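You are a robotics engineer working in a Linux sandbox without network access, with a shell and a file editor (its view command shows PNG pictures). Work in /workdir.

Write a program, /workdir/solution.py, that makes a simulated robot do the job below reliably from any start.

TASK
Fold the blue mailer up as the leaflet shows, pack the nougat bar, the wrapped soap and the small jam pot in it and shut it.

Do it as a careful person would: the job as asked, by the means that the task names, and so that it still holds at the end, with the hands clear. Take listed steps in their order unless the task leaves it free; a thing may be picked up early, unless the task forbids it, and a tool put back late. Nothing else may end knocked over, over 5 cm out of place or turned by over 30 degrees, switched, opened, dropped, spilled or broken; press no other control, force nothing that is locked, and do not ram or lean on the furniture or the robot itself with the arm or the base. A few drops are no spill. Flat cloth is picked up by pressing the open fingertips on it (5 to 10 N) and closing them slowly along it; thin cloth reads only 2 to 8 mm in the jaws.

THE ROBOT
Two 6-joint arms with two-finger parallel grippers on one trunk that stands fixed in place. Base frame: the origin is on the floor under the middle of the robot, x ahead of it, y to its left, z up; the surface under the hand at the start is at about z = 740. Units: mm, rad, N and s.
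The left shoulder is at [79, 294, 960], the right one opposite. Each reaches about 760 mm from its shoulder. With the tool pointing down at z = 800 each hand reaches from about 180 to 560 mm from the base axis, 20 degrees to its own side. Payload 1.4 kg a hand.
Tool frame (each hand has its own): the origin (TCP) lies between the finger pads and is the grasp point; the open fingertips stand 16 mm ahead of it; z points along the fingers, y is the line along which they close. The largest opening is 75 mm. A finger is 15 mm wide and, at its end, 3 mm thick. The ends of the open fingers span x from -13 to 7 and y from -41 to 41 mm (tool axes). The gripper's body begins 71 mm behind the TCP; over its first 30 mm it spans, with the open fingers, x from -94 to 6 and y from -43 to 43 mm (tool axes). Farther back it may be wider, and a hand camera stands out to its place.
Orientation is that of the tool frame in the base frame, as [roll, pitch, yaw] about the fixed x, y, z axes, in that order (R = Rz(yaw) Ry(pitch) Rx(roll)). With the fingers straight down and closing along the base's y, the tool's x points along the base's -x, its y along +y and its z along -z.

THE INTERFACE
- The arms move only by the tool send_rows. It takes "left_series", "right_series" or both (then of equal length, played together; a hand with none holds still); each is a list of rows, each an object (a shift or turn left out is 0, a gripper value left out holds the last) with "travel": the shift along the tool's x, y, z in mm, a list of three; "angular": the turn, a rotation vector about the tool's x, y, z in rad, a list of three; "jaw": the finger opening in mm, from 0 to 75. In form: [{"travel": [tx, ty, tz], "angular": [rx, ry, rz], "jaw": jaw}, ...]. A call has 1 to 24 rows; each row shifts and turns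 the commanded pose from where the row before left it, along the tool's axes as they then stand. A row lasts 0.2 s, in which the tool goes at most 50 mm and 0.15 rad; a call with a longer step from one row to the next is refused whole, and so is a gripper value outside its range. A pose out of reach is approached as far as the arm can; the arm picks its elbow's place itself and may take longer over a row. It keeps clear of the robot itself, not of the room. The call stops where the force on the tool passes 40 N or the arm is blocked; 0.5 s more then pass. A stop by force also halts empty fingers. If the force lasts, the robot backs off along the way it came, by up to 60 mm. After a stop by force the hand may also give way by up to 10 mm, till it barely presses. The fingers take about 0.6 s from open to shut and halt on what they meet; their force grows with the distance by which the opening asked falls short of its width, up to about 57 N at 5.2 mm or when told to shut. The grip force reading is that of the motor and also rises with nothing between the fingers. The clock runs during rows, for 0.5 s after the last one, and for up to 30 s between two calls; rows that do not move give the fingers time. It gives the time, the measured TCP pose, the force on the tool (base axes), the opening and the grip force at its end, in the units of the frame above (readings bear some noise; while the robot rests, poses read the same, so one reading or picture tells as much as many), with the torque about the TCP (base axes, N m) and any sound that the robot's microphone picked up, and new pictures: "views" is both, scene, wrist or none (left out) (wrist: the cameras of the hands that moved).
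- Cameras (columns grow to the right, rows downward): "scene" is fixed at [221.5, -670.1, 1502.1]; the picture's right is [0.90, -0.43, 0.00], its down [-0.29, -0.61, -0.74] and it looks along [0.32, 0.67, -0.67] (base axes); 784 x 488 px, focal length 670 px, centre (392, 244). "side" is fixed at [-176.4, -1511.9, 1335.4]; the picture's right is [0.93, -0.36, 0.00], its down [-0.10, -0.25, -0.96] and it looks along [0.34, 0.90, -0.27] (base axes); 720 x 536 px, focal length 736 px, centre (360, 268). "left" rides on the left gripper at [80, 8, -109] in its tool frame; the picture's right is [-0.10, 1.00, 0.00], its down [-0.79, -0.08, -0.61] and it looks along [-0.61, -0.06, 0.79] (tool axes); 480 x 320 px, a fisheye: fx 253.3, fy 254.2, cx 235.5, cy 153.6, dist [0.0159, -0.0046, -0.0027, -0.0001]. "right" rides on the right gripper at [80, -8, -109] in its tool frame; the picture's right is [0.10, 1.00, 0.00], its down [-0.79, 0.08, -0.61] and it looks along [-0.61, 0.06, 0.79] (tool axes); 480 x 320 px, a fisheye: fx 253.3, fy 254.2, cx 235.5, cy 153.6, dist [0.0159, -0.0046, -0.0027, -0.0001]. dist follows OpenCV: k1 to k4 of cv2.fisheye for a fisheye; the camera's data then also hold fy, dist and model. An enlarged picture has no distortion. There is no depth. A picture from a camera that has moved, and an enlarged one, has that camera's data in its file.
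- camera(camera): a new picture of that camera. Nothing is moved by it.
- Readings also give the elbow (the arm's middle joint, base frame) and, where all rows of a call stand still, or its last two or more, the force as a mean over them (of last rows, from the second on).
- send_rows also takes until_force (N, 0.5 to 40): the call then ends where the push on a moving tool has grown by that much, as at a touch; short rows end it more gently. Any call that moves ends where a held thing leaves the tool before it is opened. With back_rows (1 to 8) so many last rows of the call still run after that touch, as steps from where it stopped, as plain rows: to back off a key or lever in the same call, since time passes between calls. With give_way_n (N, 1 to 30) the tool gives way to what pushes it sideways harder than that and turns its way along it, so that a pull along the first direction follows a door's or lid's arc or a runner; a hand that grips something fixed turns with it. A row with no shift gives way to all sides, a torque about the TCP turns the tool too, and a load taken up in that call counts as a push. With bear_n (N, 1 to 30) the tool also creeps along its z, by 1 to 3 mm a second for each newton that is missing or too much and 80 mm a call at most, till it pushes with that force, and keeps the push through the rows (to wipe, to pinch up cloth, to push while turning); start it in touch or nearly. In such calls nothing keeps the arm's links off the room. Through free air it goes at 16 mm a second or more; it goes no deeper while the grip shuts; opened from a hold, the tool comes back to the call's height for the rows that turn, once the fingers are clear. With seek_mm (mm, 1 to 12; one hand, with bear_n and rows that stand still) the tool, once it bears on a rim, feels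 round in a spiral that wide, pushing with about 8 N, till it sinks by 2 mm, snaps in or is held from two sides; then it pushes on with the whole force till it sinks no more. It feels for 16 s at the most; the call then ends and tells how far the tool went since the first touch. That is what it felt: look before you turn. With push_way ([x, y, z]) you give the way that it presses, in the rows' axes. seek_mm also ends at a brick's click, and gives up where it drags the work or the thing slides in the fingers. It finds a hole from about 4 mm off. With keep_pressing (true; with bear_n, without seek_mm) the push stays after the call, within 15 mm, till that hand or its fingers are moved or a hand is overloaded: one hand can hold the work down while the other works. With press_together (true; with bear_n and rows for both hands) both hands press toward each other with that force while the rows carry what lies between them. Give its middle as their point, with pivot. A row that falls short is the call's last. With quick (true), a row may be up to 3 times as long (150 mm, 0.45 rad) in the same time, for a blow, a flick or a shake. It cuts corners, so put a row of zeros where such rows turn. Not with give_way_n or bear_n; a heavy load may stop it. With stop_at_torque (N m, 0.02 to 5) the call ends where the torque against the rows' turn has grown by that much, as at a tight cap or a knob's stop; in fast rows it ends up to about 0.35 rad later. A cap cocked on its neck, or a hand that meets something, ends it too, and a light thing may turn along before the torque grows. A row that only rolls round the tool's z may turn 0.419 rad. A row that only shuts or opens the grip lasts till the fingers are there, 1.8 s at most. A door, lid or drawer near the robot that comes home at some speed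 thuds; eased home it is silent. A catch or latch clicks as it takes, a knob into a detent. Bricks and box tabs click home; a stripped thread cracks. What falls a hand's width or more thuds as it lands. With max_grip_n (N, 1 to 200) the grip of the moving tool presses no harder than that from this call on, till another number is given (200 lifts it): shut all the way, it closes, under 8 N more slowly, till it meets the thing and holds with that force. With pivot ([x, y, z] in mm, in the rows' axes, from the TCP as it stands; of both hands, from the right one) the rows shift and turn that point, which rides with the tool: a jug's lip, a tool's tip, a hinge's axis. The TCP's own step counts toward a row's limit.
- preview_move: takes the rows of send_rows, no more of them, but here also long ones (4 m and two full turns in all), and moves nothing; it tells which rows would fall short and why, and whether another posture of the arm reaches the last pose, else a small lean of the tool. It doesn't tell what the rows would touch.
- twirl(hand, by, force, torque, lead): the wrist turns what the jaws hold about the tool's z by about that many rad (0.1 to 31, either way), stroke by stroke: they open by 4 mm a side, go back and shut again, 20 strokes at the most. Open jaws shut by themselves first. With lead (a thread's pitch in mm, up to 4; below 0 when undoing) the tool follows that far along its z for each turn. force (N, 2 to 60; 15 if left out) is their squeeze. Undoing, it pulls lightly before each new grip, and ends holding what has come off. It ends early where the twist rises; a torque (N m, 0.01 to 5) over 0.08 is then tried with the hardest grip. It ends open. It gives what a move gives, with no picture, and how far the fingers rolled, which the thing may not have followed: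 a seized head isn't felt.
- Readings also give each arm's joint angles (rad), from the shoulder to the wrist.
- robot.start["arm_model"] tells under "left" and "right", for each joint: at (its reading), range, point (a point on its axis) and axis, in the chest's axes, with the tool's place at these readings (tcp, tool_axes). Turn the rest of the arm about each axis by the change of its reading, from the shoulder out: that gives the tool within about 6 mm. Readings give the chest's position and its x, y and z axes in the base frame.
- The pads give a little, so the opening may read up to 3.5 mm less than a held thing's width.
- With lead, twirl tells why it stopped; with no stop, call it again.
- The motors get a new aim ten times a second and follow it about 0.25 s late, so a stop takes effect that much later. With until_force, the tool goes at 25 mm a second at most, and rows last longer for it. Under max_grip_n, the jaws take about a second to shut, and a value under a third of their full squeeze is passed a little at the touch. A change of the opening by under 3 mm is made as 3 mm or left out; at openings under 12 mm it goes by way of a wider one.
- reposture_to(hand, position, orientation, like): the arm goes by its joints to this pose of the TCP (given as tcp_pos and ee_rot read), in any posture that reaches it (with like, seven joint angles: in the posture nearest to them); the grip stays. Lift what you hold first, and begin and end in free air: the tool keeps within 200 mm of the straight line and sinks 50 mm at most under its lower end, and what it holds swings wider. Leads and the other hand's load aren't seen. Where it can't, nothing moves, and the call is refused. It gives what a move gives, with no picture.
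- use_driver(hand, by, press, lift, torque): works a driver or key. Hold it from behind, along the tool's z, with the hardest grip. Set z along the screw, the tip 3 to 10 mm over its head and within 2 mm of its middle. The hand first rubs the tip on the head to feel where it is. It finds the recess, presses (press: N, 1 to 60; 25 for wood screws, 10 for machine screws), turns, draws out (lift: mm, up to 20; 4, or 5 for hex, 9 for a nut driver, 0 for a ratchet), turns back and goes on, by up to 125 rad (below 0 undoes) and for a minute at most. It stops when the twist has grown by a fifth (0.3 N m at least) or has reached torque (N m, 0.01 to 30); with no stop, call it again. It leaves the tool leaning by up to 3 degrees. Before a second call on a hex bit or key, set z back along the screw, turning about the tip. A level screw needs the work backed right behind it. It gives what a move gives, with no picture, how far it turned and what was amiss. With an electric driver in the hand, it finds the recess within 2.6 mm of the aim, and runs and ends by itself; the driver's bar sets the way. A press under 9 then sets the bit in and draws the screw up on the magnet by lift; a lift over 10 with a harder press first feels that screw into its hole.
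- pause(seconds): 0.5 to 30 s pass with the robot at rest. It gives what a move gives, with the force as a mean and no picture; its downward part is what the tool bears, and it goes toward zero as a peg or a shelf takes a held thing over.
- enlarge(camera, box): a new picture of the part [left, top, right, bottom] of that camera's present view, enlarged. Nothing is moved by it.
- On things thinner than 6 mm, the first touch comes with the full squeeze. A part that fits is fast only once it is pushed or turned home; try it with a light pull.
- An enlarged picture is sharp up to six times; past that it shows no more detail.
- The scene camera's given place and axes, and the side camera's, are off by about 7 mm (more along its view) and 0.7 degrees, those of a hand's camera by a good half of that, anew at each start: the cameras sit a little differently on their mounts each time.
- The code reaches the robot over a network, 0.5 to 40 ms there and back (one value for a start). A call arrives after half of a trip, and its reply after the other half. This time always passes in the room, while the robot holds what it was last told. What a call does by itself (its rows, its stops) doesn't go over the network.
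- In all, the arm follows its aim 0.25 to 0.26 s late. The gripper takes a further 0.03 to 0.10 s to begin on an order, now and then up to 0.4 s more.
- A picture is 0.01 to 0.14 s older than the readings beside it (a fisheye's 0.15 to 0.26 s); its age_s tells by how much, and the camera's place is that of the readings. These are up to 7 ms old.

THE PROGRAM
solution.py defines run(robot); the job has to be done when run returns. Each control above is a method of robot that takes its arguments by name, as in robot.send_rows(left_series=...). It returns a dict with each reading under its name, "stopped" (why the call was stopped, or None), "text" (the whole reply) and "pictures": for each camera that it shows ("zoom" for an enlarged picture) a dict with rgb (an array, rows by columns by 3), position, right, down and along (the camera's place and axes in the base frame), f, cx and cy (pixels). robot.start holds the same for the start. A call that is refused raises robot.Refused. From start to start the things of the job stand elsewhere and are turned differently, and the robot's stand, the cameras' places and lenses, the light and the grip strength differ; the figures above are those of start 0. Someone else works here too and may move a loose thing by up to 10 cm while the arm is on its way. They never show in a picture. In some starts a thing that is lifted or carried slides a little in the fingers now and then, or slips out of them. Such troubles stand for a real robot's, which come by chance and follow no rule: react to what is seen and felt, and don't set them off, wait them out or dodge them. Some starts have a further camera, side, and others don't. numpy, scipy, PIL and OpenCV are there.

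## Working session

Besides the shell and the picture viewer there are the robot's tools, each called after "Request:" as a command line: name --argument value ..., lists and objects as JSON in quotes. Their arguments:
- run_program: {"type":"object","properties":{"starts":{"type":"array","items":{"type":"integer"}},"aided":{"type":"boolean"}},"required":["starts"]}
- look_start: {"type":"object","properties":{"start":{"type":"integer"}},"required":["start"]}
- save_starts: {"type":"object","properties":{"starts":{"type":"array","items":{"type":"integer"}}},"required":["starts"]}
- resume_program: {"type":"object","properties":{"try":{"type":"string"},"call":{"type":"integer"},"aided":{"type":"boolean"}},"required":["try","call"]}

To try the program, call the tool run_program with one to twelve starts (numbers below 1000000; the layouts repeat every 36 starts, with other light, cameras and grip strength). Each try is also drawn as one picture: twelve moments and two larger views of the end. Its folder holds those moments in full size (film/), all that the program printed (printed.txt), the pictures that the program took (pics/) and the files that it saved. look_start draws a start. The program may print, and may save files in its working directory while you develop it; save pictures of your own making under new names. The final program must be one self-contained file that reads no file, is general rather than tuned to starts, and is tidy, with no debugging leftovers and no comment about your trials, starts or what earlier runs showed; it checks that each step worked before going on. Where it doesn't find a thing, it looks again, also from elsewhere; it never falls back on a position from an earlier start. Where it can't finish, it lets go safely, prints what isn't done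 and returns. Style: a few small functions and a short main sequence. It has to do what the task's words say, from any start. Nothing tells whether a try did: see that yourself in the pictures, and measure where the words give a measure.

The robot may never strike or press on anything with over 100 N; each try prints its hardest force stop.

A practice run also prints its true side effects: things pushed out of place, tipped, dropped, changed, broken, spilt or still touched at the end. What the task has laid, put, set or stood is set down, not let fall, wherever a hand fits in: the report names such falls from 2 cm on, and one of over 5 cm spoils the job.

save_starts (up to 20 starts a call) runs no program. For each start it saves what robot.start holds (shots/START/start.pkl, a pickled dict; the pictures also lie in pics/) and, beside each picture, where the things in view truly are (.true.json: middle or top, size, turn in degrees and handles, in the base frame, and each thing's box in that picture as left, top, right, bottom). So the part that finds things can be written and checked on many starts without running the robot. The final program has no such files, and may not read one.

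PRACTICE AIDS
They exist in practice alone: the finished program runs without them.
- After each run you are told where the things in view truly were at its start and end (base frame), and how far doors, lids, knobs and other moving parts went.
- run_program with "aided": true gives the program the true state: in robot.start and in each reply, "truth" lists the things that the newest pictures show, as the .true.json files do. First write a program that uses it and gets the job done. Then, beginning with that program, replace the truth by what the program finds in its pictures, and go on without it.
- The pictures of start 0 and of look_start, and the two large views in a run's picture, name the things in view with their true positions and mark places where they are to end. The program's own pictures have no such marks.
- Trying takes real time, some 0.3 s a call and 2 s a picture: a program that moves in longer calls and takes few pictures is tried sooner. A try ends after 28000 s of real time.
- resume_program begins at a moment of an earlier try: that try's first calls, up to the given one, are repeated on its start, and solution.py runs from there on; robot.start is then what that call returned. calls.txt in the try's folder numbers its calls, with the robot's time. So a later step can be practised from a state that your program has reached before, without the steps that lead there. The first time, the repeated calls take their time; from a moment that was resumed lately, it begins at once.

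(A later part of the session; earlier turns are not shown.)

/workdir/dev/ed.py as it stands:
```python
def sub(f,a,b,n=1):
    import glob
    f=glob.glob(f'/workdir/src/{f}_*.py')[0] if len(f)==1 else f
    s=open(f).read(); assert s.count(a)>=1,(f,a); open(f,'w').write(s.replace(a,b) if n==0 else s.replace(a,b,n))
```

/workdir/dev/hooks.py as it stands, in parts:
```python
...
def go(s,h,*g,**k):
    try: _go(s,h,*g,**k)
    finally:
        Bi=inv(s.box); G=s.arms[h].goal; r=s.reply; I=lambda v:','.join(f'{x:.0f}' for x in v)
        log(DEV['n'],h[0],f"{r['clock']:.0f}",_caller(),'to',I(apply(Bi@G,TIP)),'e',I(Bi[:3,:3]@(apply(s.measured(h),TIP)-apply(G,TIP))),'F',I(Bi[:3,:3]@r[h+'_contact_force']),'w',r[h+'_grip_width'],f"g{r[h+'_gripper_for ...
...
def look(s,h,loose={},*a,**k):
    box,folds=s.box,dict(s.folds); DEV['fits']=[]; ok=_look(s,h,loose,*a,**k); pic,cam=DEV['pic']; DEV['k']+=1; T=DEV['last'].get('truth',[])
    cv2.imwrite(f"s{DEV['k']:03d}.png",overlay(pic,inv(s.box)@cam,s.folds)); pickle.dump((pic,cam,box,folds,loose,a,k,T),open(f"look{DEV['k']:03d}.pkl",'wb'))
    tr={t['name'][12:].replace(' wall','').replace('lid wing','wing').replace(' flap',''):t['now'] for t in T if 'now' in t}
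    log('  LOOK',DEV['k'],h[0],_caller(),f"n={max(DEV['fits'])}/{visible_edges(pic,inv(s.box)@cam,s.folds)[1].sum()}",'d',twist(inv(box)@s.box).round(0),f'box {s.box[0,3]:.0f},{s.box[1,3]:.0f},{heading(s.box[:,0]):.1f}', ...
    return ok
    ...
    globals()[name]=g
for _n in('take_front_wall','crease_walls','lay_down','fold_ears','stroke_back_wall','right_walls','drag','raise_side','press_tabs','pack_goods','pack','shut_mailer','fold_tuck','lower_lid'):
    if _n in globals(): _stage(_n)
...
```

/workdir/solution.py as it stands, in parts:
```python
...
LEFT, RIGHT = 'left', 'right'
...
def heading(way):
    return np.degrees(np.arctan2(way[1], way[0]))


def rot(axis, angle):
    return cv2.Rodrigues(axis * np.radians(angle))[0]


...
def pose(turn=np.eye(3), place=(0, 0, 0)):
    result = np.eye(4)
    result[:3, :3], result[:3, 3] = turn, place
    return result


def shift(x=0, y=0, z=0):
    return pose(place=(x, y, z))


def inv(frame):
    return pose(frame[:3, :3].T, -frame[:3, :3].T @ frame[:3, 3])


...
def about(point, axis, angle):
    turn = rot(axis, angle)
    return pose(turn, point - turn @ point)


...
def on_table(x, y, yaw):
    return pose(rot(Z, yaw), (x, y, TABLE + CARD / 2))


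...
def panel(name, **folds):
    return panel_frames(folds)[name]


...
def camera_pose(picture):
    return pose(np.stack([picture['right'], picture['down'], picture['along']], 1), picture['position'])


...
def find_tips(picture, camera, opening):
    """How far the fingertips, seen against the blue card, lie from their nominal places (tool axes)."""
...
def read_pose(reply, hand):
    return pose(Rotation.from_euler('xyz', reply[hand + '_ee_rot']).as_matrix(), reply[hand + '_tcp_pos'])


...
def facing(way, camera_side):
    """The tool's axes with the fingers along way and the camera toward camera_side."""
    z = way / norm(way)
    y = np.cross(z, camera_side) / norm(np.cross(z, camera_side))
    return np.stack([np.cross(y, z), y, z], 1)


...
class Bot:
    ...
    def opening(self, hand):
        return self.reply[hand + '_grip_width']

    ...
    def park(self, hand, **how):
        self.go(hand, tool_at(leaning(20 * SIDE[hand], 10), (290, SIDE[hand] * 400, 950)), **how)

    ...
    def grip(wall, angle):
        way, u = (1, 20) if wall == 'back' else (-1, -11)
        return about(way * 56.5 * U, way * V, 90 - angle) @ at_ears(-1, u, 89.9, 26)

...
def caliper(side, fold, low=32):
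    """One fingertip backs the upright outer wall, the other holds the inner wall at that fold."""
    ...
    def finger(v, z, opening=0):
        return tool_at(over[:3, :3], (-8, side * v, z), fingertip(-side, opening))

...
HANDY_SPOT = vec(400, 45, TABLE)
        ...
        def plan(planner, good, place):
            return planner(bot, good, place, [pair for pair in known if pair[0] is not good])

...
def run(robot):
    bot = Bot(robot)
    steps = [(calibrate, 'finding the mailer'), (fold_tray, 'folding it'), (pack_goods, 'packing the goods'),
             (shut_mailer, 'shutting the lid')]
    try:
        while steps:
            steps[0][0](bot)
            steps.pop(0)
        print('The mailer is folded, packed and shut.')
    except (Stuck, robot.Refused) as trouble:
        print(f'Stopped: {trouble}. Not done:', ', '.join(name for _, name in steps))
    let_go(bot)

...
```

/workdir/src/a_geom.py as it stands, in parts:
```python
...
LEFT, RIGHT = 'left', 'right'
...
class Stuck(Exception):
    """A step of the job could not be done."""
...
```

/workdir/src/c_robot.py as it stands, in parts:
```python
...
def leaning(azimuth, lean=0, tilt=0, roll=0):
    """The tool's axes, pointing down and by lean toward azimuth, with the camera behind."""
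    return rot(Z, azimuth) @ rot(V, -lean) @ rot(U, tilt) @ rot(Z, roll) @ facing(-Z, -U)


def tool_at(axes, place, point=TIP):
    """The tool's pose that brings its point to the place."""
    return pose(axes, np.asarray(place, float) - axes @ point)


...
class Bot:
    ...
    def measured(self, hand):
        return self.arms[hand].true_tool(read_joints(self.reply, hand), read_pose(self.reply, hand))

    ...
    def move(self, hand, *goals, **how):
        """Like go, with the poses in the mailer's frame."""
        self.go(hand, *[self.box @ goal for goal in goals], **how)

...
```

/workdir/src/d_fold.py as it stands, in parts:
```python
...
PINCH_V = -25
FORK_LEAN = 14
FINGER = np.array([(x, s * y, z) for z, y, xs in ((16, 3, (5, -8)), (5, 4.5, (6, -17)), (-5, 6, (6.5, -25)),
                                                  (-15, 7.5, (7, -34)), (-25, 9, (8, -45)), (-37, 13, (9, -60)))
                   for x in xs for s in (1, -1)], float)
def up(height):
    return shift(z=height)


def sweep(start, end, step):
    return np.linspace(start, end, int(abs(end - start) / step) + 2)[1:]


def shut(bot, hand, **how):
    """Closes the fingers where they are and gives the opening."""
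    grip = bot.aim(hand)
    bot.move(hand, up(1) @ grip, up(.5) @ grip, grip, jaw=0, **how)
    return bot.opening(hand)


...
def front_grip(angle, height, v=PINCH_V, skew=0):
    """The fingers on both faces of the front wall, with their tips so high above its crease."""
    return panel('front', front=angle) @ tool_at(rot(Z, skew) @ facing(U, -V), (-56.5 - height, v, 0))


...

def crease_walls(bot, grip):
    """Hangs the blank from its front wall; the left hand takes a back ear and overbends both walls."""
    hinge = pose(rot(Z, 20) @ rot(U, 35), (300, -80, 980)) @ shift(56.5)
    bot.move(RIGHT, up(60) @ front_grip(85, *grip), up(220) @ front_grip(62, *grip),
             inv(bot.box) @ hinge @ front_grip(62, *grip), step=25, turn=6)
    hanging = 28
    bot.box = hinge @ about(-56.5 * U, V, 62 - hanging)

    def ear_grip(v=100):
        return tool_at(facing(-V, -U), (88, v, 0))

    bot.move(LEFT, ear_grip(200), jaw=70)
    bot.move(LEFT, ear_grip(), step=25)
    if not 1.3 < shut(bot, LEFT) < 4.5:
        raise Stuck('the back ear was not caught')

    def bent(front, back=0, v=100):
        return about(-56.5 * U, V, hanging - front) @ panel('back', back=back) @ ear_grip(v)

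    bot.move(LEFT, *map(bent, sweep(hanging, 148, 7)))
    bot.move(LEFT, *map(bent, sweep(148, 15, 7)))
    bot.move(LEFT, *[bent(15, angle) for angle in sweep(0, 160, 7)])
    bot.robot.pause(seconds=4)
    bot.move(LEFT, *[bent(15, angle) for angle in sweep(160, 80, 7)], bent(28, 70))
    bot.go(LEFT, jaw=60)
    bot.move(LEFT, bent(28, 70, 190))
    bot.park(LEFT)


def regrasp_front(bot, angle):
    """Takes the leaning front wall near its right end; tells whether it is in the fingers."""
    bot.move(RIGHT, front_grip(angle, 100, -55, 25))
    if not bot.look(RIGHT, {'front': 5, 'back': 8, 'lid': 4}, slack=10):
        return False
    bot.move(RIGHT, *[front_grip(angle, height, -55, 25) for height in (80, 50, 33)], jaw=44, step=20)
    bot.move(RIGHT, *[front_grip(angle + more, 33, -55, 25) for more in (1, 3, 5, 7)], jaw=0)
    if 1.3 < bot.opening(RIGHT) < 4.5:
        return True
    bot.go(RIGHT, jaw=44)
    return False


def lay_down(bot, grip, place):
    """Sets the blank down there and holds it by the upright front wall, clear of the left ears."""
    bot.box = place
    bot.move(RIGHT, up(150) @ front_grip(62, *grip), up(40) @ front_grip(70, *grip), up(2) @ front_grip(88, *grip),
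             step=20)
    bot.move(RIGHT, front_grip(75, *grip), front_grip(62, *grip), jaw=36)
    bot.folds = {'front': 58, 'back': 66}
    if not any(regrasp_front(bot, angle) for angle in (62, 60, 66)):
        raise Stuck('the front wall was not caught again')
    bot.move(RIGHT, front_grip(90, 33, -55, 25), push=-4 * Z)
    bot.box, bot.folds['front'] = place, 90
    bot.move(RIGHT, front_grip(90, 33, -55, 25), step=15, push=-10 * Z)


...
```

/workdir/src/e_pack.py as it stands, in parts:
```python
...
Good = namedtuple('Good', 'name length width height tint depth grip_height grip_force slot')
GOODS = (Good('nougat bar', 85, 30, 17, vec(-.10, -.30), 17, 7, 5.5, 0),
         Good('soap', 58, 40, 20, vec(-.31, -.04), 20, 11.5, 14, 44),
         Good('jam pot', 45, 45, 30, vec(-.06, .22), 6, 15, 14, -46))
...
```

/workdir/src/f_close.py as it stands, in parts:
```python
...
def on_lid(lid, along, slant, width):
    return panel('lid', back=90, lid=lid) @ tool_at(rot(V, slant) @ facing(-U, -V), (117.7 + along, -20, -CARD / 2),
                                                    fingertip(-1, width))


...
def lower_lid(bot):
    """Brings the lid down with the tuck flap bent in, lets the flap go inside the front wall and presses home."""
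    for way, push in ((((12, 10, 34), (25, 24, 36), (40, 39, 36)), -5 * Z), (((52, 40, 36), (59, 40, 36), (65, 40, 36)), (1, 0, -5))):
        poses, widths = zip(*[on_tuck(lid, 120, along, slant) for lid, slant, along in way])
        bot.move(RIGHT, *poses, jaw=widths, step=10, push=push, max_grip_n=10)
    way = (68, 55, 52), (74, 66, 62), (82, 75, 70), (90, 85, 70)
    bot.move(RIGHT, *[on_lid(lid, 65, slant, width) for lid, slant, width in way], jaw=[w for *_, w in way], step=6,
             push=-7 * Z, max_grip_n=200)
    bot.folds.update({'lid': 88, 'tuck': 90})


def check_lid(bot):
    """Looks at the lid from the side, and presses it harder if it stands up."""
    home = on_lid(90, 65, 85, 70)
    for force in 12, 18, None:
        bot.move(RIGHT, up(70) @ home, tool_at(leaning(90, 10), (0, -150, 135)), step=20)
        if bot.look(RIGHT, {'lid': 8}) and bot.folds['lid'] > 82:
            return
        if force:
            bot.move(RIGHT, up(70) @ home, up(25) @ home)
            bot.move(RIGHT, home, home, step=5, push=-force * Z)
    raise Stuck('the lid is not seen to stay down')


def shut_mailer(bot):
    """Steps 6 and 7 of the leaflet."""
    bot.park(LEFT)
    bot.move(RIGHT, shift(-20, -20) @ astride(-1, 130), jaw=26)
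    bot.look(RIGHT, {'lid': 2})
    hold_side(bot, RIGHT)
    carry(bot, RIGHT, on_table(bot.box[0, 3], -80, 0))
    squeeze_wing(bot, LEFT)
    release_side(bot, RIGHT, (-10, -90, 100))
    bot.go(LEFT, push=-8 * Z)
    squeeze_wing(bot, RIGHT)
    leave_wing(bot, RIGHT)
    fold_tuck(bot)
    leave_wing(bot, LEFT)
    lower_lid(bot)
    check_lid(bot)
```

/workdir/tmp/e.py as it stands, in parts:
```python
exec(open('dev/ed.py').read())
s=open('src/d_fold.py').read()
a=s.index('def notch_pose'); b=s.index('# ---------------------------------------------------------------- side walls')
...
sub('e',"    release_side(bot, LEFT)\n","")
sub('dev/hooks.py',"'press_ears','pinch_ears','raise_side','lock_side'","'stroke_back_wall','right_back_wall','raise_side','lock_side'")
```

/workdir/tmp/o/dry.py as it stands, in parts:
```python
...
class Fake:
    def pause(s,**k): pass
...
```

```bash
cd /workdir; for d in runs/090_* runs/086_* runs/084_* runs/076_start101; do echo -n "${d:5} "; grep "lower_lid to" $d/log.txt | tail -1 | cut -d' ' -f6-10,14-17 | tr '\n' ' '; grep "SNAP" $d/log.txt | tail -1| grep -o " l=[0-9]*" | tr '\n' ' '; echo; done; grep -A14 "SAVED packsoap" runs/090_start266/log.txt | cut -c1-200
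```

```text
090_start266 -43,-20,59 e 5,-1,7 F -5,1,25 | tf=99 l=78 fw=89  l=78 
090_start267 -43,-20,59 e 7,4,-3 F -0,-2,7 | fw=89 rlw=93 rwt=81 
090_start268 -43,-20,59 e 4,0,-3 F -1,-1,3 | fw=89 rwt=82 rlw=92 
090_start269 -43,-20,59 e 4,2,-3 F -3,-3,4 | fw=89 rwt=82 riw=98 
090_start270 -43,-20,59 e 5,0,-1 F -1,-1,4 | fw=89 rwt=82 riw=98 
090_start271 -43,-20,59 e 3,-1,-2 F -2,-3,3 | fw=89 rlw=94 rwt=81 
090_start274 -43,-20,59 e 3,0,-4 F -1,-2,2 | fw=89 rlw=94 rwt=82 
090_start278 -43,-20,59 e 5,1,-2 F -2,-2,4 | tf=92 l=87 fw=89  l=87 
090_start281 -43,-20,59 e 3,1,-2 F 0,-0,3 | fw=89 rlw=92 rwt=81 
090_start282 -43,-20,59 e 4,-0,-3 F -1,-2,4 | fw=89 rwt=82 riw=98 
090_start284 -43,-20,59 e 3,-0,-1 F -2,-2,4 | tf=92 l=87 fw=89 
090_start285 -43,-20,59 e 5,1,-2 F -0,-1,3 | fw=89 rlw=92 rwt=82 
086_start216 -43,-20,59 e 4,-0,-4 F -0,-2,4 | fw=89 rlw=94 rwt=82 
086_start217 -43,-20,59 e 3,1,-1 F -2,-1,3 | fw=89 rlw=93 rwt=82 
086_start220 -43,-20,59 e 3,-1,-1 F -0,-1,4 | fw=89 rlw=94 rwt=82 
086_start221 -43,-20,59 e 2,-0,-3 F -2,-3,3 | fw=89 rlw=93 rwt=81 
086_start222 -43,-20,59 e 4,1,-2 F 0,-0,5 | fw=89 rlw=92 rwt=82 
086_start223 -43,-20,59 e 4,1,-2 F -1,-1,4 | fw=89 rlw=92 rwt=81 
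086_start224 -43,-20,59 e 4,0,-3 F -1,-3,4 | fw=89 rlw=93 rwt=81 
086_start226 -43,-20,59 e 9,6,-5 F -1,-1,6 | fw=89 rlw=93 rwt=81 
086_start227 
086_start228 -43,-20,59 e 4,0,-3 F -3,-2,3 | fw=89 rwt=82 riw=98 
086_start229 -43,-20,59 e 4,2,-2 F -0,-1,2 | fw=89 rlw=92 rwt=81 
086_start251 -43,-20,59 e 3,1,-2 F -3,-2,4 | fw=89 rlw=92 rwt=81 
084_start182 -43,-20,59 e 4,0,-1 F -1,-2,3 | fw=89 rlw=92 rwt=82 
084_start183 -43,-20,59 e 3,1,-2 F -2,-2,3 | fw=89 rlw=92 rwt=81 
084_start189 -43,-20,59 e 3,-1,-2 F -1,-3,3 | fw=89 rlw=92 rwt=82 
084_start200 -43,-20,59 e 4,1,-2 F -3,-3,4 | fw=89 rwt=82 riw=97 
084_start201 -43,-20,59 e 3,0,-1 F -1,-0,4 | fw=89 rlw=95 rwt=81 
084_start203 -43,-20,59 e 2,-0,-2 F -3,-1,3 | fw=89 rwt=82 rlw=92 
084_start204 -43,-20,59 e 4,0,-2 F -2,-2,4 | fw=89 rlw=92 rwt=82 
084_start205 
084_start207 -43,-20,59 e 3,-1,-2 F -1,-1,4 | fw=89 rlw=94 rwt=82 
084_start208 -43,-20,59 e 3,-1,-1 F -3,-2,4 | fw=89 rwt=82 riw=97 
084_start211 
084_start214 -43,-20,59 e 5,-0,-2 F -2,-3,5 | fw=89 rlw=92 rwt=82 
076_start101 -43,-20,149 e 0,0,-1 F -1,0,-2 | l=78 tf=99 rwt=82  l=78 
SAVED packsoap at call 261
262 l 389 take_hold to -232,327,10 e -0,-1,1 F -4,-3,2 w 62.1 g0 | bar[656,179,8]y156t0 soap[426,208,10]y-96t0 pot[552,200,15]y-74t0
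263 l 393 take_hold to -232,327,11 e -0,-1,-0 F -2,-2,1 w 39.4 g14 | bar[656,179,8]y156t0 soap[425,208,10]y-96t0 pot[552,200,15]y-74t0
   TEXT 264 stopped in row 4 (left hand): the held thing left the tool; the commanded pose is now the measured one
266 l 397 pack to -235,331,47 e 0,0,1 F -2,-3,1 w 0.0 g40 | bar[656,179,8]y156t0 soap[424,214,10]y-93t0 pot[552,200,15]y-74t0
267 l 400 survey_goods to -343,215,199 e 2,1,1 F 4,2,2 w 74.6 g0 | rwt=82 riw=98 bw=89 fw=89 [395,-184,0] y-40 t0
  GOOD soap 0.71 (array([425., 215.]), 87) | bar[656,179,8]y156t0 soap[424,214,10]y-93t0 pot[552,200,15]y-74t0
271 l 406 pack_goods to -247,342,81 e -0,-0,-0 F -5,-5,0 w 74.6 g0 | bar[656,179,8]y156t0 soap[424,214,10]y-93t0 pot[552,200,15]y-74t0
  GOOD soap 0.73 (array([426., 217.]), 87) | bar[656,179,8]y156t0 soap[424,214,10]y-93t0 pot[552,200,15]y-74t0
SAVED packsoap at call 273
274 l 409 take_hold to -238,332,10 e -1,1,1 F -1,0,0 w 61.8 g0 | bar[656,179,8]y156t0 soap[424,214,10]y-93t0 pot[552,200,15]y-74t0
275 l 413 take_hold to -238,332,11 e -0,1,-1 F -1,-0,0 w 39.7 g9 | bar[656,179,8]y156t0 soap[425,214,10]y-93t0 pot[552,200,15]y-74t0
276 l 414 pack to -241,336,47 e -1,-2,-2 F -0,0,-3 w 39.7 g9 | bar[656,179,8]y156t0 soap[423,216,44]y-93t0 pot[552,200,15]y-74t0
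277 l 417 pack to -30,175,49 e -1,-1,0 F -8,-0,0 w 39.7 g9 | bar[656,179,8]y156t0 soap[487,-38,49]y-41t0 pot[552,200,15]y-74t0
278 l 418 pack to -30,175,93 e -2,-1,-3 F -3,-0,-3 w 39.7 g9 | bar[656,179,8]y156t0 soap[487,-38,89]y-41t0 pot[552,200,15]y-74t0
  LOOK 15 l pack n=107/301 d [-1. -0. -6. -2.  3.  1.] box 395,-182,-41.6 l=0.6(-0.4) | 395,-184,0] y-40 t0
281 l 421 pack to -8,44,93 e -2,-0,1 F 7,-2,-1 w 39.7 g9 | bar[656,179,8]y156t0 soap[421,-149,93]y-42t0 pot[552,200,15]y-74t0
282 l 424 pack to 0,44,21 e -2,1,1 F 1,-0,1 w 39.7 g8 | bar[656,179,8]y156t0 soap[430,-152,22]y-42t0 pot[552,200,15]y-74t0
283 l 425 pack to 0,44,13 e -1,-0,1 F -2,1,1 w 39.7 g9 | bar[656,179,8]y156t0 soap[430,-153,14]y-42t0 pot[552,200,15]y-74t0
284 l 427 pack to 0,44,23 e -1,-1,-1 F -1,-0,-2 w 46.7 g0 | bar[656,179,8]y156t0 soap[431,-151,13]y-43t0 pot[552,200,15]y-74t0
285 l 430 pack to -30,175,133 e 0,-0,-1 F -1,-1,-2 w 46.7 g0 | bar[656,179,8]y156t0 soap[431,-151,13]y-43t0 pot[552,200,15]y-74t0
286 l 432 pack_goods to -145,384,85 e 0,2,2 F 4,2,1 w 74.6 g0 | bar[656,179,8]y156t0 soap[431,-151,13]y-43t0 pot[552,200,15]y-74t0
  GOOD jam pot 0.62 (array([552., 201.]), 0) | bar[656,179,8]y156t0 soap[431,-151,13]y-43t0 pot[552,200,15]y-74t0
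SAVED packjam  at call 288
```

```bash
cd /workdir; python3 - <<'E'
exec(open('dev/ed.py').read())
sub('e',"17, 7, 5.5, 0),","17, 7, 5.5, -2),")
sub('e',"20, 11.5, 14, 44),","20, 11.5, 14, 40),")
s=open('src/f_close.py').read()
a=s.index('def check_lid'); b=s.index('def shut_mailer')
s=s[:a]+'''def press_lid(bot):
    """Presses the lid until it is felt to go home and is seen from the side to stay down."""
    home = on_lid(90, 65, 85, 70)
    for force in 13, 16, 19:
        bot.move(RIGHT, home, home, step=5, push=-force * Z)
        went_home = bot.measured(RIGHT)[2, 3] < bot.arms[RIGHT].goal[2, 3] + 3
        bot.move(RIGHT, up(70) @ home, tool_at(leaning(90, 10), (0, -150, 135)), step=20)
        if went_home and bot.look(RIGHT, {'lid': 8}) and bot.folds['lid'] > 82:
            return
        bot.move(RIGHT, up(70) @ home, up(25) @ home)
    raise Stuck('the lid does not stay down')


'''+s[b:]
s=s.replace('    check_lid(bot)','    press_lid(bot)').replace('lets the flap go inside the front wall and presses home.','lets the flap go inside the front wall and pushes on.')
open('src/f_close.py','w').write(s)
E
grep -h -A1 "left the tool" runs/0{76,78,80,81,84,86,90}_*/log.txt | grep -v TEXT | grep -v '^--' | awk '{print $2,$4}' | sort | uniq -c | sort -rn; grep -A1 "out of reach" runs/090_start2{66,70}/log.txt | cut -c1-220
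```

```text
     63 r squeeze_side
     19 l raise_side
      8 l pack
      3 l squeeze_side
      2 l drag
runs/090_start266/log.txt:   TEXT 89 right hand out of reach, approached as far as the arm can: row 3 (row 3: the arm would meet the robot's body; short by 6.0 mm and 0.0 rad)
runs/090_start266/log.txt-90 r 114 pinch_front to -97,-25,7 e 0,-1,-1 F -1,-1,3 w 40.0 g0 | fw=22 [341,-13,1] y5 t0
--
runs/090_start270/log.txt:   TEXT 91 right hand out of reach, approached as far as the arm can: row 2 (row 2: the arm would meet the robot's body; short by 11.0 mm and 0.105 rad)
runs/090_start270/log.txt-92 r 118 pinch_front to -99,-25,6 e 1,1,1 F 0,1,3 w 38.6 g0 | fw=18 [339,-186,1] y20 t0
```

```bash
cd /workdir; for f in runs/0{76,78,80,81,84,86,90}_*/log.txt; do grep -B1 -A1 "left the tool" $f | awk -v f=$f '/left the tool/{t=$0; p=prev; getline; if ($4=="pack"||$4=="drag") {print f; print "   " p; print substr(t,1,40); print "   " $0}} {prev=$0}' | cut -c1-190; done
```

```text
runs/076_start80/log.txt
   247 l 370 pack to -150,303,6 e -0,0,-0 F -2,-1,0 w 29.2 g7 | bar[487,141,9]y116t0 soap[684,50,10]y136t0 pot[680,146,15]y-144t0
   TEXT 248 stopped in row 4 (left hand)
   250 l 373 pack to -155,305,42 e 1,1,1 F -4,-3,-0 w 0.0 g14 | bar[480,147,8]y116t0 soap[684,50,10]y136t0 pot[680,146,15]y-144t0
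runs/078_start113/log.txt
   289 l 434 pack to -59,421,7 e -0,0,0 F -2,-1,0 w 29.0 g6 | bar[642,175,9]y-28t0 soap[438,-153,13]y141t0 pot[377,-217,18]y71t0
   TEXT 290 stopped in row 4 (left hand)
   292 l 437 pack to -64,420,43 e -1,-1,-3 F 4,2,-1 w 0.0 g41 | bar[634,178,8]y-30t0 soap[438,-153,13]y141t0 pot[377,-217,18]y71t0
runs/078_start135/log.txt
   254 l 393 pack to -158,269,47 e -2,-0,-2 F 1,-1,-1 w 44.4 g9 | bar[572,187,8]y148t0 soap[421,-153,13]y-41t0 pot[441,124,50]y-174t0
   TEXT 255 stopped in row 7 (left hand)
   257 l 397 pack to -30,175,53 e -1,-0,-1 F -2,-1,0 w 0.0 g45 | bar[572,187,8]y148t0 soap[421,-153,13]y-41t0 pot[463,42,15]y-176t0
runs/081_start148/log.txt
   286 l 441 pack to -58,249,41 e -0,1,-2 F 4,0,-1 w 29.1 g5 | bar[511,40,42]y165t0 soap[427,-158,13]y-39t0 pot[364,-221,18]y109t0
   TEXT 287 stopped in row 5 (left hand)
   289 l 445 pack to -30,175,45 e 1,0,-0 F -1,0,0 w 0.0 g0 | bar[499,13,8]y161t0 soap[427,-158,13]y-39t0 pot[364,-221,18]y109t0
runs/081_start154/log.txt
   288 l 440 drag to 132,338,8 e 2,1,4 F -3,-1,0 w 31.2 g5 | bar[720,-33,9]y115t3 soap[420,-153,13]y141t0 pot[360,-218,18]y-25t0
   TEXT 289 stopped in row 19 (left hand
   291 l 448 drag to -179,179,8 e 0,0,-2 F 2,0,-3 w 0.0 g5 | bar[509,15,8]y133t0 soap[420,-153,13]y141t0 pot[360,-218,18]y-25t0
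runs/086_start226/log.txt
   277 l 416 pack to -68,259,47 e 0,-1,-1 F 9,4,-2 w 40.0 g0 | bar[711,-30,8]y100t0 soap[509,51,10]y65t0 pot[362,-217,18]y-31t0
   TEXT 278 stopped in row 2 (left hand)
   280 l 421 pack to -30,175,49 e -1,1,1 F -1,-0,0 w 0.0 g40 | bar[711,-30,8]y100t0 soap[509,51,10]y65t0 pot[362,-217,18]y-31t0
runs/086_start226/log.txt
   318 l 491 take_hold to 122,342,8 e 2,2,3 F 2,2,2 w 31.7 g6 | bar[720,-32,9]y114t4 soap[430,-156,13]y140t0 pot[363,-215,18]y-32t0
   TEXT 319 stopped in row 7 (left hand)
   321 l 498 drag to -184,173,9 e -1,-0,-2 F 2,0,-3 w 0.0 g2 | bar[684,-19,8]y132t0 soap[430,-156,13]y140t0 pot[363,-215,18]y-32t0
runs/090_start266/log.txt
   263 l 393 take_hold to -232,327,11 e -0,-1,-0 F -2,-2,1 w 39.4 g14 | bar[656,179,8]y156t0 soap[425,208,10]y-96t0 pot[552,200,15]y-74t0
   TEXT 264 stopped in row 4 (left hand)
   266 l 397 pack to -235,331,47 e 0,0,1 F -2,-3,1 w 0.0 g40 | bar[656,179,8]y156t0 soap[424,214,10]y-93t0 pot[552,200,15]y-74t0
runs/090_start278/log.txt
   292 l 459 take_hold to -150,177,6 e 2,-0,0 F 5,0,1 w 29.2 g7 | bar[395,49,9]y143t0 soap[418,-153,13]y-41t0 pot[352,-213,18]y-82t0
   TEXT 293 stopped in row 4 (left hand)
   295 l 462 pack to -156,176,41 e -0,0,-1 F 2,1,-2 w 0.0 g13 | bar[388,53,8]y142t0 soap[418,-153,13]y-41t0 pot[352,-213,18]y-82t0
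runs/090_start281/log.txt
   253 l 392 pack to -160,159,47 e -0,-0,0 F 5,0,-3 w 40.2 g0 | bar[700,3,8]y-179t0 soap[381,42,10]y-26t0 pot[517,113,15]y152t0
   TEXT 254 stopped in row 1 (left hand)
   256 l 395 pack to -30,175,49 e 0,-1,-0 F -8,0,1 w 0.0 g38 | bar[700,3,8]y-179t0 soap[381,42,10]y-27t0 pot[517,113,15]y152t0
```

```bash
cd /workdir; python3 - <<'E'
exec(open('dev/ed.py').read())
s=open('src/d_fold.py').read()
a=s.index('def crease_walls'); b=s.index('def regrasp_front')
s=s[:a]+'''def overbend_walls(bot):
    """The left hand takes a back ear of the hanging blank and bends the front and back creases far over."""
    def ear_grip(v=100):
        return tool_at(facing(-V, -U), (88, v, 0))

    def bent(front, back=0):
        return about(-56.5 * U, V, HANGING - front) @ panel('back', back=back) @ ear_grip()

    bot.move(LEFT, ear_grip(200), jaw=70)
    bot.move(LEFT, ear_grip(), step=25)
    if not 1.3 < shut(bot, LEFT) < 4.5:
        raise Stuck('the back ear was not caught')
    bot.move(LEFT, *map(bent, sweep(HANGING, 148, 7)))
    bot.move(LEFT, *map(bent, sweep(148, 15, 7)))
    bot.move(LEFT, *[bent(15, angle) for angle in sweep(0, 160, 7)])
    bot.robot.pause(seconds=4)
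    bot.move(LEFT, *[bent(15, angle) for angle in sweep(160, 80, 7)], bent(HANGING, 70))


def crease_walls(bot, grip, place):
    """Hangs the blank from its front wall to have the walls creased, and then sets it down at the place."""
    hinge = pose(rot(Z, 20) @ rot(U, 35), (300, -80, 980)) @ shift(56.5)
    bot.move(RIGHT, up(60) @ front_grip(85, *grip), up(220) @ front_grip(62, *grip),
             inv(bot.box) @ hinge @ front_grip(62, *grip), step=25, turn=6)
    bot.box = hinge @ about(-56.5 * U, V, 62 - HANGING)
    try:
        overbend_walls(bot)
    finally:
        bot.go(LEFT, jaw=60)
        bot.go(LEFT, bot.arms[LEFT].goal @ up(-90))
        bot.park(LEFT)
        bot.box = place
        bot.move(RIGHT, up(150) @ front_grip(62, *grip), up(40) @ front_grip(70, *grip),
                 up(2) @ front_grip(88, *grip), step=20)
    bot.move(RIGHT, front_grip(75, *grip), front_grip(62, *grip), jaw=36)
    bot.folds = {'front': 58, 'back': 66}


'''+s[b:]
a=s.index('def lay_down'); b=s.index('    if not any(regrasp_front')
s=s[:a]+'''def hold_front(bot):
    """Holds the blank down by its upright front wall, clear of the left ears."""
    place = bot.box
'''+s[b:]
s=s.replace('''    crease_walls(bot, grip)
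    lay_down(bot, grip, on_table(x, -280, -12))
''','''    crease_walls(bot, grip, on_table(x, -280, -12))
    hold_front(bot)
''').replace("FORK_LEAN = 14\n","FORK_LEAN = 14\nHANGING = 28\n")
open('src/d_fold.py','w').write(s)
sub('g',"except (Stuck, robot.Refused) as trouble:","except (Stuck, robot.Refused, np.linalg.LinAlgError) as trouble:")
sub('dev/hooks.py',"'lay_down',","'hold_front',")
E
cat tmp/d7.py; python3 tmp/d7.py 5 2>&1 | tail -20 | cut -c1-250; cat src/[a-g]_*.py > solution.py; python3 -m pyflakes solution.py 2>&1 | head; awk 'length>125' solution.py | wc -l; awk 'length>120' solution.py
```

```text
exec(open('/workdir/dev/dry.py').read())
HULL=np.array([(x,y,z) for x in np.linspace(-100,10,8) for y in np.linspace(-45,45,6) for z in(-52,-85)]+[(-44+32*cos(a),32*sin(a),z) for a in range(0,360,30) for z in range(-250,-85,20)]+[(x,y,z) for x in(20,60,100) for y in(-20,20) for z in(-98,-128)]+[(x,y+np.sign(y)*10,z) for x,y,z in FINGER])
HH={}; _s=Bot.send
def send2(s,hand,ticks,o,again=2):
    f=sys._getframe(2); f=f.f_back if f.f_code.co_name=='move' else f; key=(f.f_code.co_name,f.f_lineno,hand[0])
    O=s.arms[OTHER[hand]].goal
    for T,w in ticks: HH[key]=min(HH.get(key,999),round(hand_dist(apply(inv(O)@T,HULL)).min()),round(hand_dist(apply(inv(T)@O,HULL)).min()))
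    arm=s.arms[hand]; q=getattr(arm,'fq',arm.rest)
    for T,w in ticks:
        q,e=arm.inverse(T,q); m=abs(q[:,None]-arm.limits).min(1); room=trunk_room(T)
        WORST[key]=min(WORST.get(key,(9,)),(round(m.min()-e/50,2),f'q{m.argmin()+1}'),(round(room/150,2),'body'))
    arm.fq=q; arm.sent=T; s.reply={**s.reply,hand+'_joint angles':np.insert(q,2,0),hand+'_contact_force':[0,0,0]}; s.clicks+=1
Bot.send=send2
_l=Bot.look
def look2(s,h,loose={},**k):
    return _l(s,h,loose,**k)
def report():
    print(' '.join(f'{k[0]}:{k[1]}{k[2]}={v[0]}{v[1]}' for k,v in bad(.13))); print('HH',' '.join(f'{k[0]}:{k[1]}{k[2]}={v}' for k,v in HH.items() if v<30)); HH.clear()
if __name__=='__main__' and len(sys.argv)>1:
  for i in sys.argv[1:]:
    b=fresh(int(i)); take_front_wall=lambda b:(b.folds.update(front=87),b.move(RIGHT,front_grip(88,42)),(42,-25))[2]
    fold_tray(b); shut_mailer(b); report()
regrasp_front:194r=0.08body regrasp_front:197r=0.12body squeeze_wing:24r=0.09q4
HH fold_ears:251l=25 fold_ears:252l=20 fold_ears:253l=25 fold_ears:259l=29 squeeze_side:350l=26 fold_tuck:54r=23 fold_tuck:57r=16 leave_wing:15l=20
python3.13: No module named pyflakes
1
            ticks = played[int(re.findall(r'row (\d+)', stopped or '')[0]) - 1 if 'row' in str(stopped) else -1:] + ticks
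            offsets.append(find_tips(picture, inv(read_pose(bot.reply, hand)) @ camera_pose(picture), bot.opening(hand)))
    presses, hover = {wall: [12, 15, 19, 19, 22, 22] for wall in ('back', 'front')}, shift(-45, -15, 60) @ grip('back', 88)
    bot.move(hand, finger(152, 88), finger(120, 98, width / 2), finger(95, 106, width), jaw=(0, width / 2, width), step=20)
    rolls, widths = zip(*[caliper(side, fold, np.interp(fold, (90, 150), (32, 13))) for fold in (90, 105, 120, 135, 148)])
    turns = (0, -30, 30, -60, 60, -90) if good.length == good.width else [(heading(place[:, 0]) - bearing + 90) % 180 - 90]
            end = tool_at(leaning(homeward, lean, roll=roll), HANDY_SPOT + rot(Z, homeward) @ (tip + 5 * min(lean, 0) * U))
        planner, good, place, poses = next(((planner, *pair, poses) for planner in (plan_grasp, plan_drag) for pair in known
    for way, push in ((((12, 10, 34), (25, 24, 36), (40, 39, 36)), -5 * Z), (((52, 40, 36), (59, 40, 36), (65, 40, 36)), (1, 0, -5))):
```

```bash
cd /workdir; python3 - <<'E'
exec(open('dev/ed.py').read())
sub('c','''            ticks = played[int(re.findall(r'row (\\d+)', stopped or '')[0]) - 1 if 'row' in str(stopped) else -1:] + ticks
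''','''            row = re.search(r'row (\\d+)', stopped or '')
            ticks = played[int(row[1]) - 1 if row else -1:] + ticks
''')
sub('c','''            offsets.append(find_tips(picture, inv(read_pose(bot.reply, hand)) @ camera_pose(picture), bot.opening(hand)))
''','''            camera = inv(read_pose(bot.reply, hand)) @ camera_pose(picture)
            offsets.append(find_tips(picture, camera, bot.opening(hand)))
''')
sub('d','''    presses, hover = {wall: [12, 15, 19, 19, 22, 22] for wall in ('back', 'front')}, shift(-45, -15, 60) @ grip('back', 88)
''','''    presses = {wall: [12, 15, 19, 19, 22, 22] for wall in ('back', 'front')}
    hover = shift(-45, -15, 60) @ grip('back', 88)
''')
sub('d','''    bot.move(hand, finger(152, 88), finger(120, 98, width / 2), finger(95, 106, width), jaw=(0, width / 2, width), step=20)
''','''    bot.move(hand, finger(152, 88), finger(120, 98, width / 2), finger(95, 106, width), jaw=(0, width / 2, width),
             step=20)
''')
sub('d','''    rolls, widths = zip(*[caliper(side, fold, np.interp(fold, (90, 150), (32, 13))) for fold in (90, 105, 120, 135, 148)])
''','''    rolls, widths = zip(*[caliper(side, fold, np.interp(fold, (90, 150), (32, 13)))
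                          for fold in (90, 105, 120, 135, 148)])
''')
sub('e','''    turns = (0, -30, 30, -60, 60, -90) if good.length == good.width else [(heading(place[:, 0]) - bearing + 90) % 180 - 90]
''','''    lengthwise = (heading(place[:, 0]) - bearing + 90) % 180 - 90
    turns = (0, -30, 30, -60, 60, -90) if good.length == good.width else [lengthwise]
''')
sub('e','''            end = tool_at(leaning(homeward, lean, roll=roll), HANDY_SPOT + rot(Z, homeward) @ (tip + 5 * min(lean, 0) * U))
''','''            end = tool_at(leaning(homeward, lean, roll=roll),
                          HANDY_SPOT + rot(Z, homeward) @ (tip + 5 * min(lean, 0) * U))
''')
sub('e','''        planner, good, place, poses = next(((planner, *pair, poses) for planner in (plan_grasp, plan_drag) for pair in known
                                            if (poses := plan(planner, *pair))), [None] * 4)
''','''        planner, good, place, poses = next(((planner, *pair, poses) for planner in (plan_grasp, plan_drag)
                                            for pair in known if (poses := plan(planner, *pair))), [None] * 4)
''')
sub('f','''    for way, push in ((((12, 10, 34), (25, 24, 36), (40, 39, 36)), -5 * Z), (((52, 40, 36), (59, 40, 36), (65, 40, 36)), (1, 0, -5))):
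''','''    for way, push in ((((12, 10, 34), (25, 24, 36), (40, 39, 36)), -5 * Z),
                      (((52, 40, 36), (59, 40, 36), (65, 40, 36)), U - 5 * Z)):
''')
E
cat src/[a-g]_*.py > solution.py; awk 'length>120' solution.py; python3 - <<'E'
import ast,re
s=open('/workdir/solution.py').read(); t=ast.parse(s)
for n in ast.walk(t):
    if isinstance(n,(ast.FunctionDef,ast.ClassDef)) and len(re.findall(r'\b'+n.name+r'\b',s))<2: print('unused',n.name)
for n in t.body:
    if isinstance(n,ast.Assign):
        for m in ast.walk(n.targets[0]):
            if isinstance(m,ast.Name) and len(re.findall(r'\b'+m.id+r'\b',s))<2: print('unused',m.id)
print(re.findall(r'open\(|pickle|truth|print\(.*',s), len(s.splitlines()))
E
python3 tmp/d7.py 5 2>&1 | tail -3 | cut -c1-200; python3 tmp/d4.py 9 23 3 | cut -c1-200; grep -n -B3 -A1 '^# ----' solution.py | grep -c '^[0-9]*-$'; cp -r src old/src091; cp solution.py old/final091.py
```

```text
unused run
['print(good):', 'print(good) @ rot(Z, yaw).T', "print('The mailer is folded, packed and shut.')", "print(f'Stopped: {trouble}. Not done:', ', '.join(name for _, name in steps))"] 1502
regrasp_front:194r=0.08body regrasp_front:197r=0.12body squeeze_wing:24r=0.09q4
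HH fold_ears:251l=25 fold_ears:252l=20 fold_ears:253l=25 fold_ears:259l=29 squeeze_side:353l=26 fold_tuck:54r=23 fold_tuck:57r=16 leave_wing:15l=20
9 ['jam  32', 'noug 32', 'DRAG soap lean15 at-4,-0 m0 cam151 E2.43', 'soap 32'] [] [] 3
23 ['jam  32', 'DRAG noug lean42 at-18,0 m0 cam47 E0.70', 'noug 32', 'DRAG soap lean25 at0,-5 m-0 cam89 E0.86', 'soap 32'] [] [] 3
33
```

Request:
run_program --starts '[300,301,302,303,304,305,306,307,308,309,310,311]'

```text
start 300: the program ran to its end; ended at 518 s after 326 calls; force stops 0; side effects: none; picture: runs/091_start300/film.png
truly, at the start (base frame, mm): blue mailer middle [382.0, -133.0, 741.0], turned -85.0 degrees; nougat bar middle [709.0, 197.0, 748.0], turned -157.0 degrees; blue mailer inside top [386.0, -132.0, 743.0], turned -85.0 degrees; wrapped soap middle [549.0, 117.0, 750.0], turned 129.0 degrees; small jam pot middle [385.0, 209.0, 755.0], turned 110.0 degrees; blue mailer front wall middle [296.0, -141.0, 741.0], turned to -0.0 degrees (shut 90.0, open 0.0); blue mailer left front ear middle [286.0, -26.0, 741.0], turned to -0.0 degrees (shut 90.0, open 0.0); blue mailer left outer wall middle [371.0, -9.0, 741.0], turned to -0.0 degrees (shut 90.0, open 0.0); blue mailer left inner wall middle [365.0, 58.0, 741.0], turned to 0.0 degrees (shut 90.0, open 0.0); blue mailer right front ear middle [308.0, -255.0, 741.0], turned to -0.0 degrees (shut 90.0, open 0.0); blue mailer left wall top middle [368.0, 25.0, 741.0], turned to 0.0 degrees (shut 90.0, open 0.0); blue mailer back wall middle [469.0, -124.0, 741.0], turned to -0.0 degrees (shut 90.0, open 0.0); blue mailer right outer wall middle [394.0, -256.0, 741.0], turned to -0.0 degrees (shut 90.0, open 0.0); blue mailer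 left back ear middle [457.0, -10.0, 741.0], turned to 0.0 degrees (shut 90.0, open 0.0); blue mailer right wall top middle [397.0, -290.0, 741.0], turned to 0.0 degrees (shut 90.0, open 0.0); blue mailer right back ear middle [478.0, -239.0, 741.0], turned to 0.0 degrees (shut 90.0, open 0.0)
truly, at the end (base frame, mm): blue mailer middle [398.0, -85.0, 741.0], turned -91.0 degrees; nougat bar middle [400.0, -85.0, 751.0], turned 179.0 degrees; blue mailer inside top [402.0, -85.0, 743.0], turned -91.0 degrees; wrapped soap middle [400.0, -41.0, 753.0], turned 178.0 degrees; small jam pot middle [391.0, -134.0, 758.0], turned 126.0 degrees; blue mailer right wall top middle [397.0, -175.0, 803.0], turned to 80.1 degrees (shut 90.0, open 0.0); blue mailer right front ear middle [365.0, -174.0, 771.0], turned to 89.5 degrees (shut 90.0, open 0.0); blue mailer right outer wall middle [397.0, -178.0, 772.0], turned to 89.6 degrees (shut 90.0, open 0.0); blue mailer right inner wall middle [397.0, -171.0, 774.0], turned to 99.1 degrees (shut 90.0, open 0.0); blue mailer right lid wing middle [397.0, -165.0, 778.0], turned to 93.1 degrees (shut 90.0, open 0.0); blue mailer right back ear middle [428.0, -175.0, 770.0], turned to 89.5 degrees (shut 90.0, open 0.0); blue mailer lid middle [398.0, -85.0, 800.0], turned to 91.2 degrees (shut 90.0, open 0.0); blue mailer front wall middle [341.0, -84.0, 772.0], turned to 89.1 degrees (shut 90.0, open 0.0); blue mailer tuck flap middle [344.0, -84.0, 771.0], turned to 88.4 degrees (shut 90.0, open 0.0); blue mailer back wall middle [453.0, -85.0, 772.0], turned to 91.2 degrees (shut 90.0, open 0.0); blue mailer left wall top middle [399.0, 6.0, 803.0], turned to 80.0 degrees (shut 90.0, open 0.0)
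truly, parts that move: blue mailer front wall turns from 90 (shut) to 0 (open) degrees: -0 at the start, -0 to 137.5 on the way, 89.1 at the end; blue mailer left front ear turns from 90 (shut) to 0 (open) degrees: -0 at the start, -2.1 to 167.8 on the way, 89.5 at the end; blue mailer left outer wall turns from 90 (shut) to 0 (open) degrees: -0 at the start, -3 to 90.5 on the way, 89.6 at the end; blue mailer left inner wall turns from 90 (shut) to 0 (open) degrees: 0 at the start, 0 to 124.4 on the way, 99.3 at the end; blue mailer right front ear turns from 90 (shut) to 0 (open) degrees: -0 at the start, -2.1 to 172 on the way, 89.5 at the end; blue mailer left wall top turns from 90 (shut) to 0 (open) degrees: 0 at the start, -0.4 to 80.2 on the way, 80 at the end; blue mailer back wall turns from 90 (shut) to 0 (open) degrees: -0 at the start, -2.4 to 91.3 on the way, 91.2 at the end; blue mailer right outer wall turns from 90 (shut) to 0 (open) degrees: -0 at the start, -1 to 90.4 on the way, 89.6 at the end
The mailer is folded, packed and shut.

start 301: the program ran to its end; ended at 533 s after 338 calls; force stops 0; side effects: none; picture: runs/091_start301/film.png
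truly, at the start (base frame, mm): blue mailer middle [434.0, -195.0, 741.0], turned -101.0 degrees; nougat bar middle [609.0, 118.0, 748.0], turned 167.0 degrees; blue mailer inside top [438.0, -196.0, 743.0], turned -101.0 degrees; wrapped soap middle [506.0, 79.0, 750.0], turned -102.0 degrees; small jam pot middle [393.0, 58.0, 755.0], turned 103.0 degrees; blue mailer front wall middle [349.0, -179.0, 741.0], turned to -0.0 degrees (shut 90.0, open 0.0); blue mailer left front ear middle [371.0, -66.0, 741.0], turned to -0.0 degrees (shut 90.0, open 0.0); blue mailer right front ear middle [328.0, -292.0, 741.0], turned to -0.0 degrees (shut 90.0, open 0.0); blue mailer left outer wall middle [457.0, -73.0, 741.0], turned to -0.0 degrees (shut 90.0, open 0.0); blue mailer right outer wall middle [411.0, -317.0, 741.0], turned to -0.0 degrees (shut 90.0, open 0.0); blue mailer left wall top middle [463.0, -40.0, 741.0], turned to 0.0 degrees (shut 90.0, open 0.0); blue mailer back wall middle [520.0, -211.0, 741.0], turned to -0.0 degrees (shut 90.0, open 0.0); blue mailer right wall top middle [405.0, -350.0, 741.0], turned to 0.0 degrees (shut 90.0, open 0.0); blue mailer left inner wall middle [470.0, -7.0, 741.0], turned to 0.0 degrees (shut 90.0, open 0.0); blue mailer left back ear middle [539.0, -98.0, 741.0], turned to 0.0 degrees (shut 90.0, open 0.0); blue mailer right back ear middle [497.0, -324.0, 741.0], turned to 0.0 degrees (shut 90.0, open 0.0)
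truly, at the end (base frame, mm): blue mailer middle [389.0, -87.0, 741.0], turned -89.0 degrees; nougat bar middle [391.0, -87.0, 751.0], turned -179.0 degrees; blue mailer inside top [393.0, -87.0, 743.0], turned -89.0 degrees; wrapped soap middle [393.0, -41.0, 753.0], turned 0.0 degrees; small jam pot middle [386.0, -136.0, 758.0], turned 140.0 degrees; blue mailer right wall top middle [390.0, -177.0, 803.0], turned to 81.2 degrees (shut 90.0, open 0.0); blue mailer right front ear middle [358.0, -177.0, 771.0], turned to 89.5 degrees (shut 90.0, open 0.0); blue mailer right outer wall middle [390.0, -180.0, 772.0], turned to 89.6 degrees (shut 90.0, open 0.0); blue mailer right inner wall middle [390.0, -173.0, 774.0], turned to 98.0 degrees (shut 90.0, open 0.0); blue mailer right lid wing middle [391.0, -168.0, 778.0], turned to 92.5 degrees (shut 90.0, open 0.0); blue mailer right back ear middle [421.0, -176.0, 770.0], turned to 89.5 degrees (shut 90.0, open 0.0); blue mailer lid middle [389.0, -87.0, 800.0], turned to 91.2 degrees (shut 90.0, open 0.0); blue mailer front wall middle [332.0, -88.0, 772.0], turned to 89.1 degrees (shut 90.0, open 0.0); blue mailer tuck flap middle [335.0, -88.0, 771.0], turned to 88.4 degrees (shut 90.0, open 0.0); blue mailer back wall middle [445.0, -86.0, 772.0], turned to 91.2 degrees (shut 90.0, open 0.0); blue mailer left wall top middle [387.0, 3.0, 803.0], turned to 80.6 degrees (shut 90.0, open 0.0)
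truly, parts that move: blue mailer front wall turns from 90 (shut) to 0 (open) degrees: -0 at the start, -0 to 138.3 on the way, 89.1 at the end; blue mailer left front ear turns from 90 (shut) to 0 (open) degrees: -0 at the start, -2.7 to 165.8 on the way, 89.5 at the end; blue mailer right front ear turns from 90 (shut) to 0 (open) degrees: -0 at the start, -2.8 to 172 on the way, 89.5 at the end; blue mailer left outer wall turns from 90 (shut) to 0 (open) degrees: -0 at the start, -3.7 to 90.5 on the way, 89.6 at the end; blue mailer right outer wall turns from 90 (shut) to 0 (open) degrees: -0 at the start, -1.2 to 90.4 on the way, 89.6 at the end; blue mailer left wall top turns from 90 (shut) to 0 (open) degrees: 0 at the start, -0.5 to 80.8 on the way, 80.6 at the end; blue mailer back wall turns from 90 (shut) to 0 (open) degrees: -0 at the start, -1.3 to 92.4 on the way, 91.2 at the end; blue mailer right wall top turns from 90 (shut) to 0 (open) degrees: 0 at the start, 0 to 99.2 on the way, 81.2 at the end
The mailer is folded, packed and shut.

start 302: the program ran to its end; ended at 490 s after 311 calls; force stops 0; side effects: none; picture: runs/091_start302/film.png
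truly, at the start (base frame, mm): blue mailer middle [340.0, -13.0, 741.0], turned -85.0 degrees; nougat bar middle [656.0, 179.0, 748.0], turned 156.0 degrees; blue mailer inside top [344.0, -12.0, 743.0], turned -85.0 degrees; wrapped soap middle [426.0, 208.0, 750.0], turned -96.0 degrees; small jam pot middle [552.0, 200.0, 755.0], turned -74.0 degrees; blue mailer front wall middle [253.0, -20.0, 741.0], turned to 0.0 degrees (shut 90.0, open 0.0); blue mailer left inner wall middle [324.0, 178.0, 741.0], turned to 0.0 degrees (shut 90.0, open 0.0); blue mailer right front ear middle [264.0, -134.0, 741.0], turned to -0.0 degrees (shut 90.0, open 0.0); blue mailer left front ear middle [245.0, 95.0, 741.0], turned to -0.0 degrees (shut 90.0, open 0.0); blue mailer left wall top middle [327.0, 145.0, 741.0], turned to 0.0 degrees (shut 90.0, open 0.0); blue mailer right outer wall middle [350.0, -136.0, 741.0], turned to -0.0 degrees (shut 90.0, open 0.0); blue mailer left outer wall middle [330.0, 111.0, 741.0], turned to -0.0 degrees (shut 90.0, open 0.0); blue mailer back wall middle [427.0, -6.0, 741.0], turned to -0.0 degrees (shut 90.0, open 0.0); blue mailer left back ear middle [416.0, 109.0, 741.0], turned to 0.0 degrees (shut 90.0, open 0.0); blue mailer right wall top middle [352.0, -170.0, 741.0], turned to 0.0 degrees (shut 90.0, open 0.0); blue mailer right back ear middle [434.0, -120.0, 741.0], turned to 0.0 degrees (shut 90.0, open 0.0)
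truly, at the end (base frame, mm): blue mailer middle [389.0, -87.0, 741.0], turned -91.0 degrees; nougat bar middle [390.0, -88.0, 751.0], turned 178.0 degrees; blue mailer inside top [393.0, -87.0, 743.0], turned -91.0 degrees; wrapped soap middle [393.0, -42.0, 753.0], turned -3.0 degrees; small jam pot middle [383.0, -136.0, 758.0], turned -63.0 degrees; blue mailer right wall top middle [387.0, -177.0, 803.0], turned to 81.0 degrees (shut 90.0, open 0.0); blue mailer right front ear middle [355.0, -176.0, 771.0], turned to 89.5 degrees (shut 90.0, open 0.0); blue mailer right outer wall middle [387.0, -180.0, 772.0], turned to 89.6 degrees (shut 90.0, open 0.0); blue mailer right inner wall middle [387.0, -173.0, 774.0], turned to 98.3 degrees (shut 90.0, open 0.0); blue mailer right lid wing middle [388.0, -167.0, 778.0], turned to 93.7 degrees (shut 90.0, open 0.0); blue mailer right back ear middle [418.0, -177.0, 770.0], turned to 89.5 degrees (shut 90.0, open 0.0); blue mailer lid middle [389.0, -87.0, 800.0], turned to 91.2 degrees (shut 90.0, open 0.0); blue mailer front wall middle [332.0, -86.0, 772.0], turned to 89.1 degrees (shut 90.0, open 0.0); blue mailer tuck flap middle [335.0, -86.0, 771.0], turned to 88.4 degrees (shut 90.0, open 0.0); blue mailer back wall middle [445.0, -88.0, 772.0], turned to 91.2 degrees (shut 90.0, open 0.0); blue mailer left wall top middle [390.0, 3.0, 803.0], turned to 79.6 degrees (shut 90.0, open 0.0)
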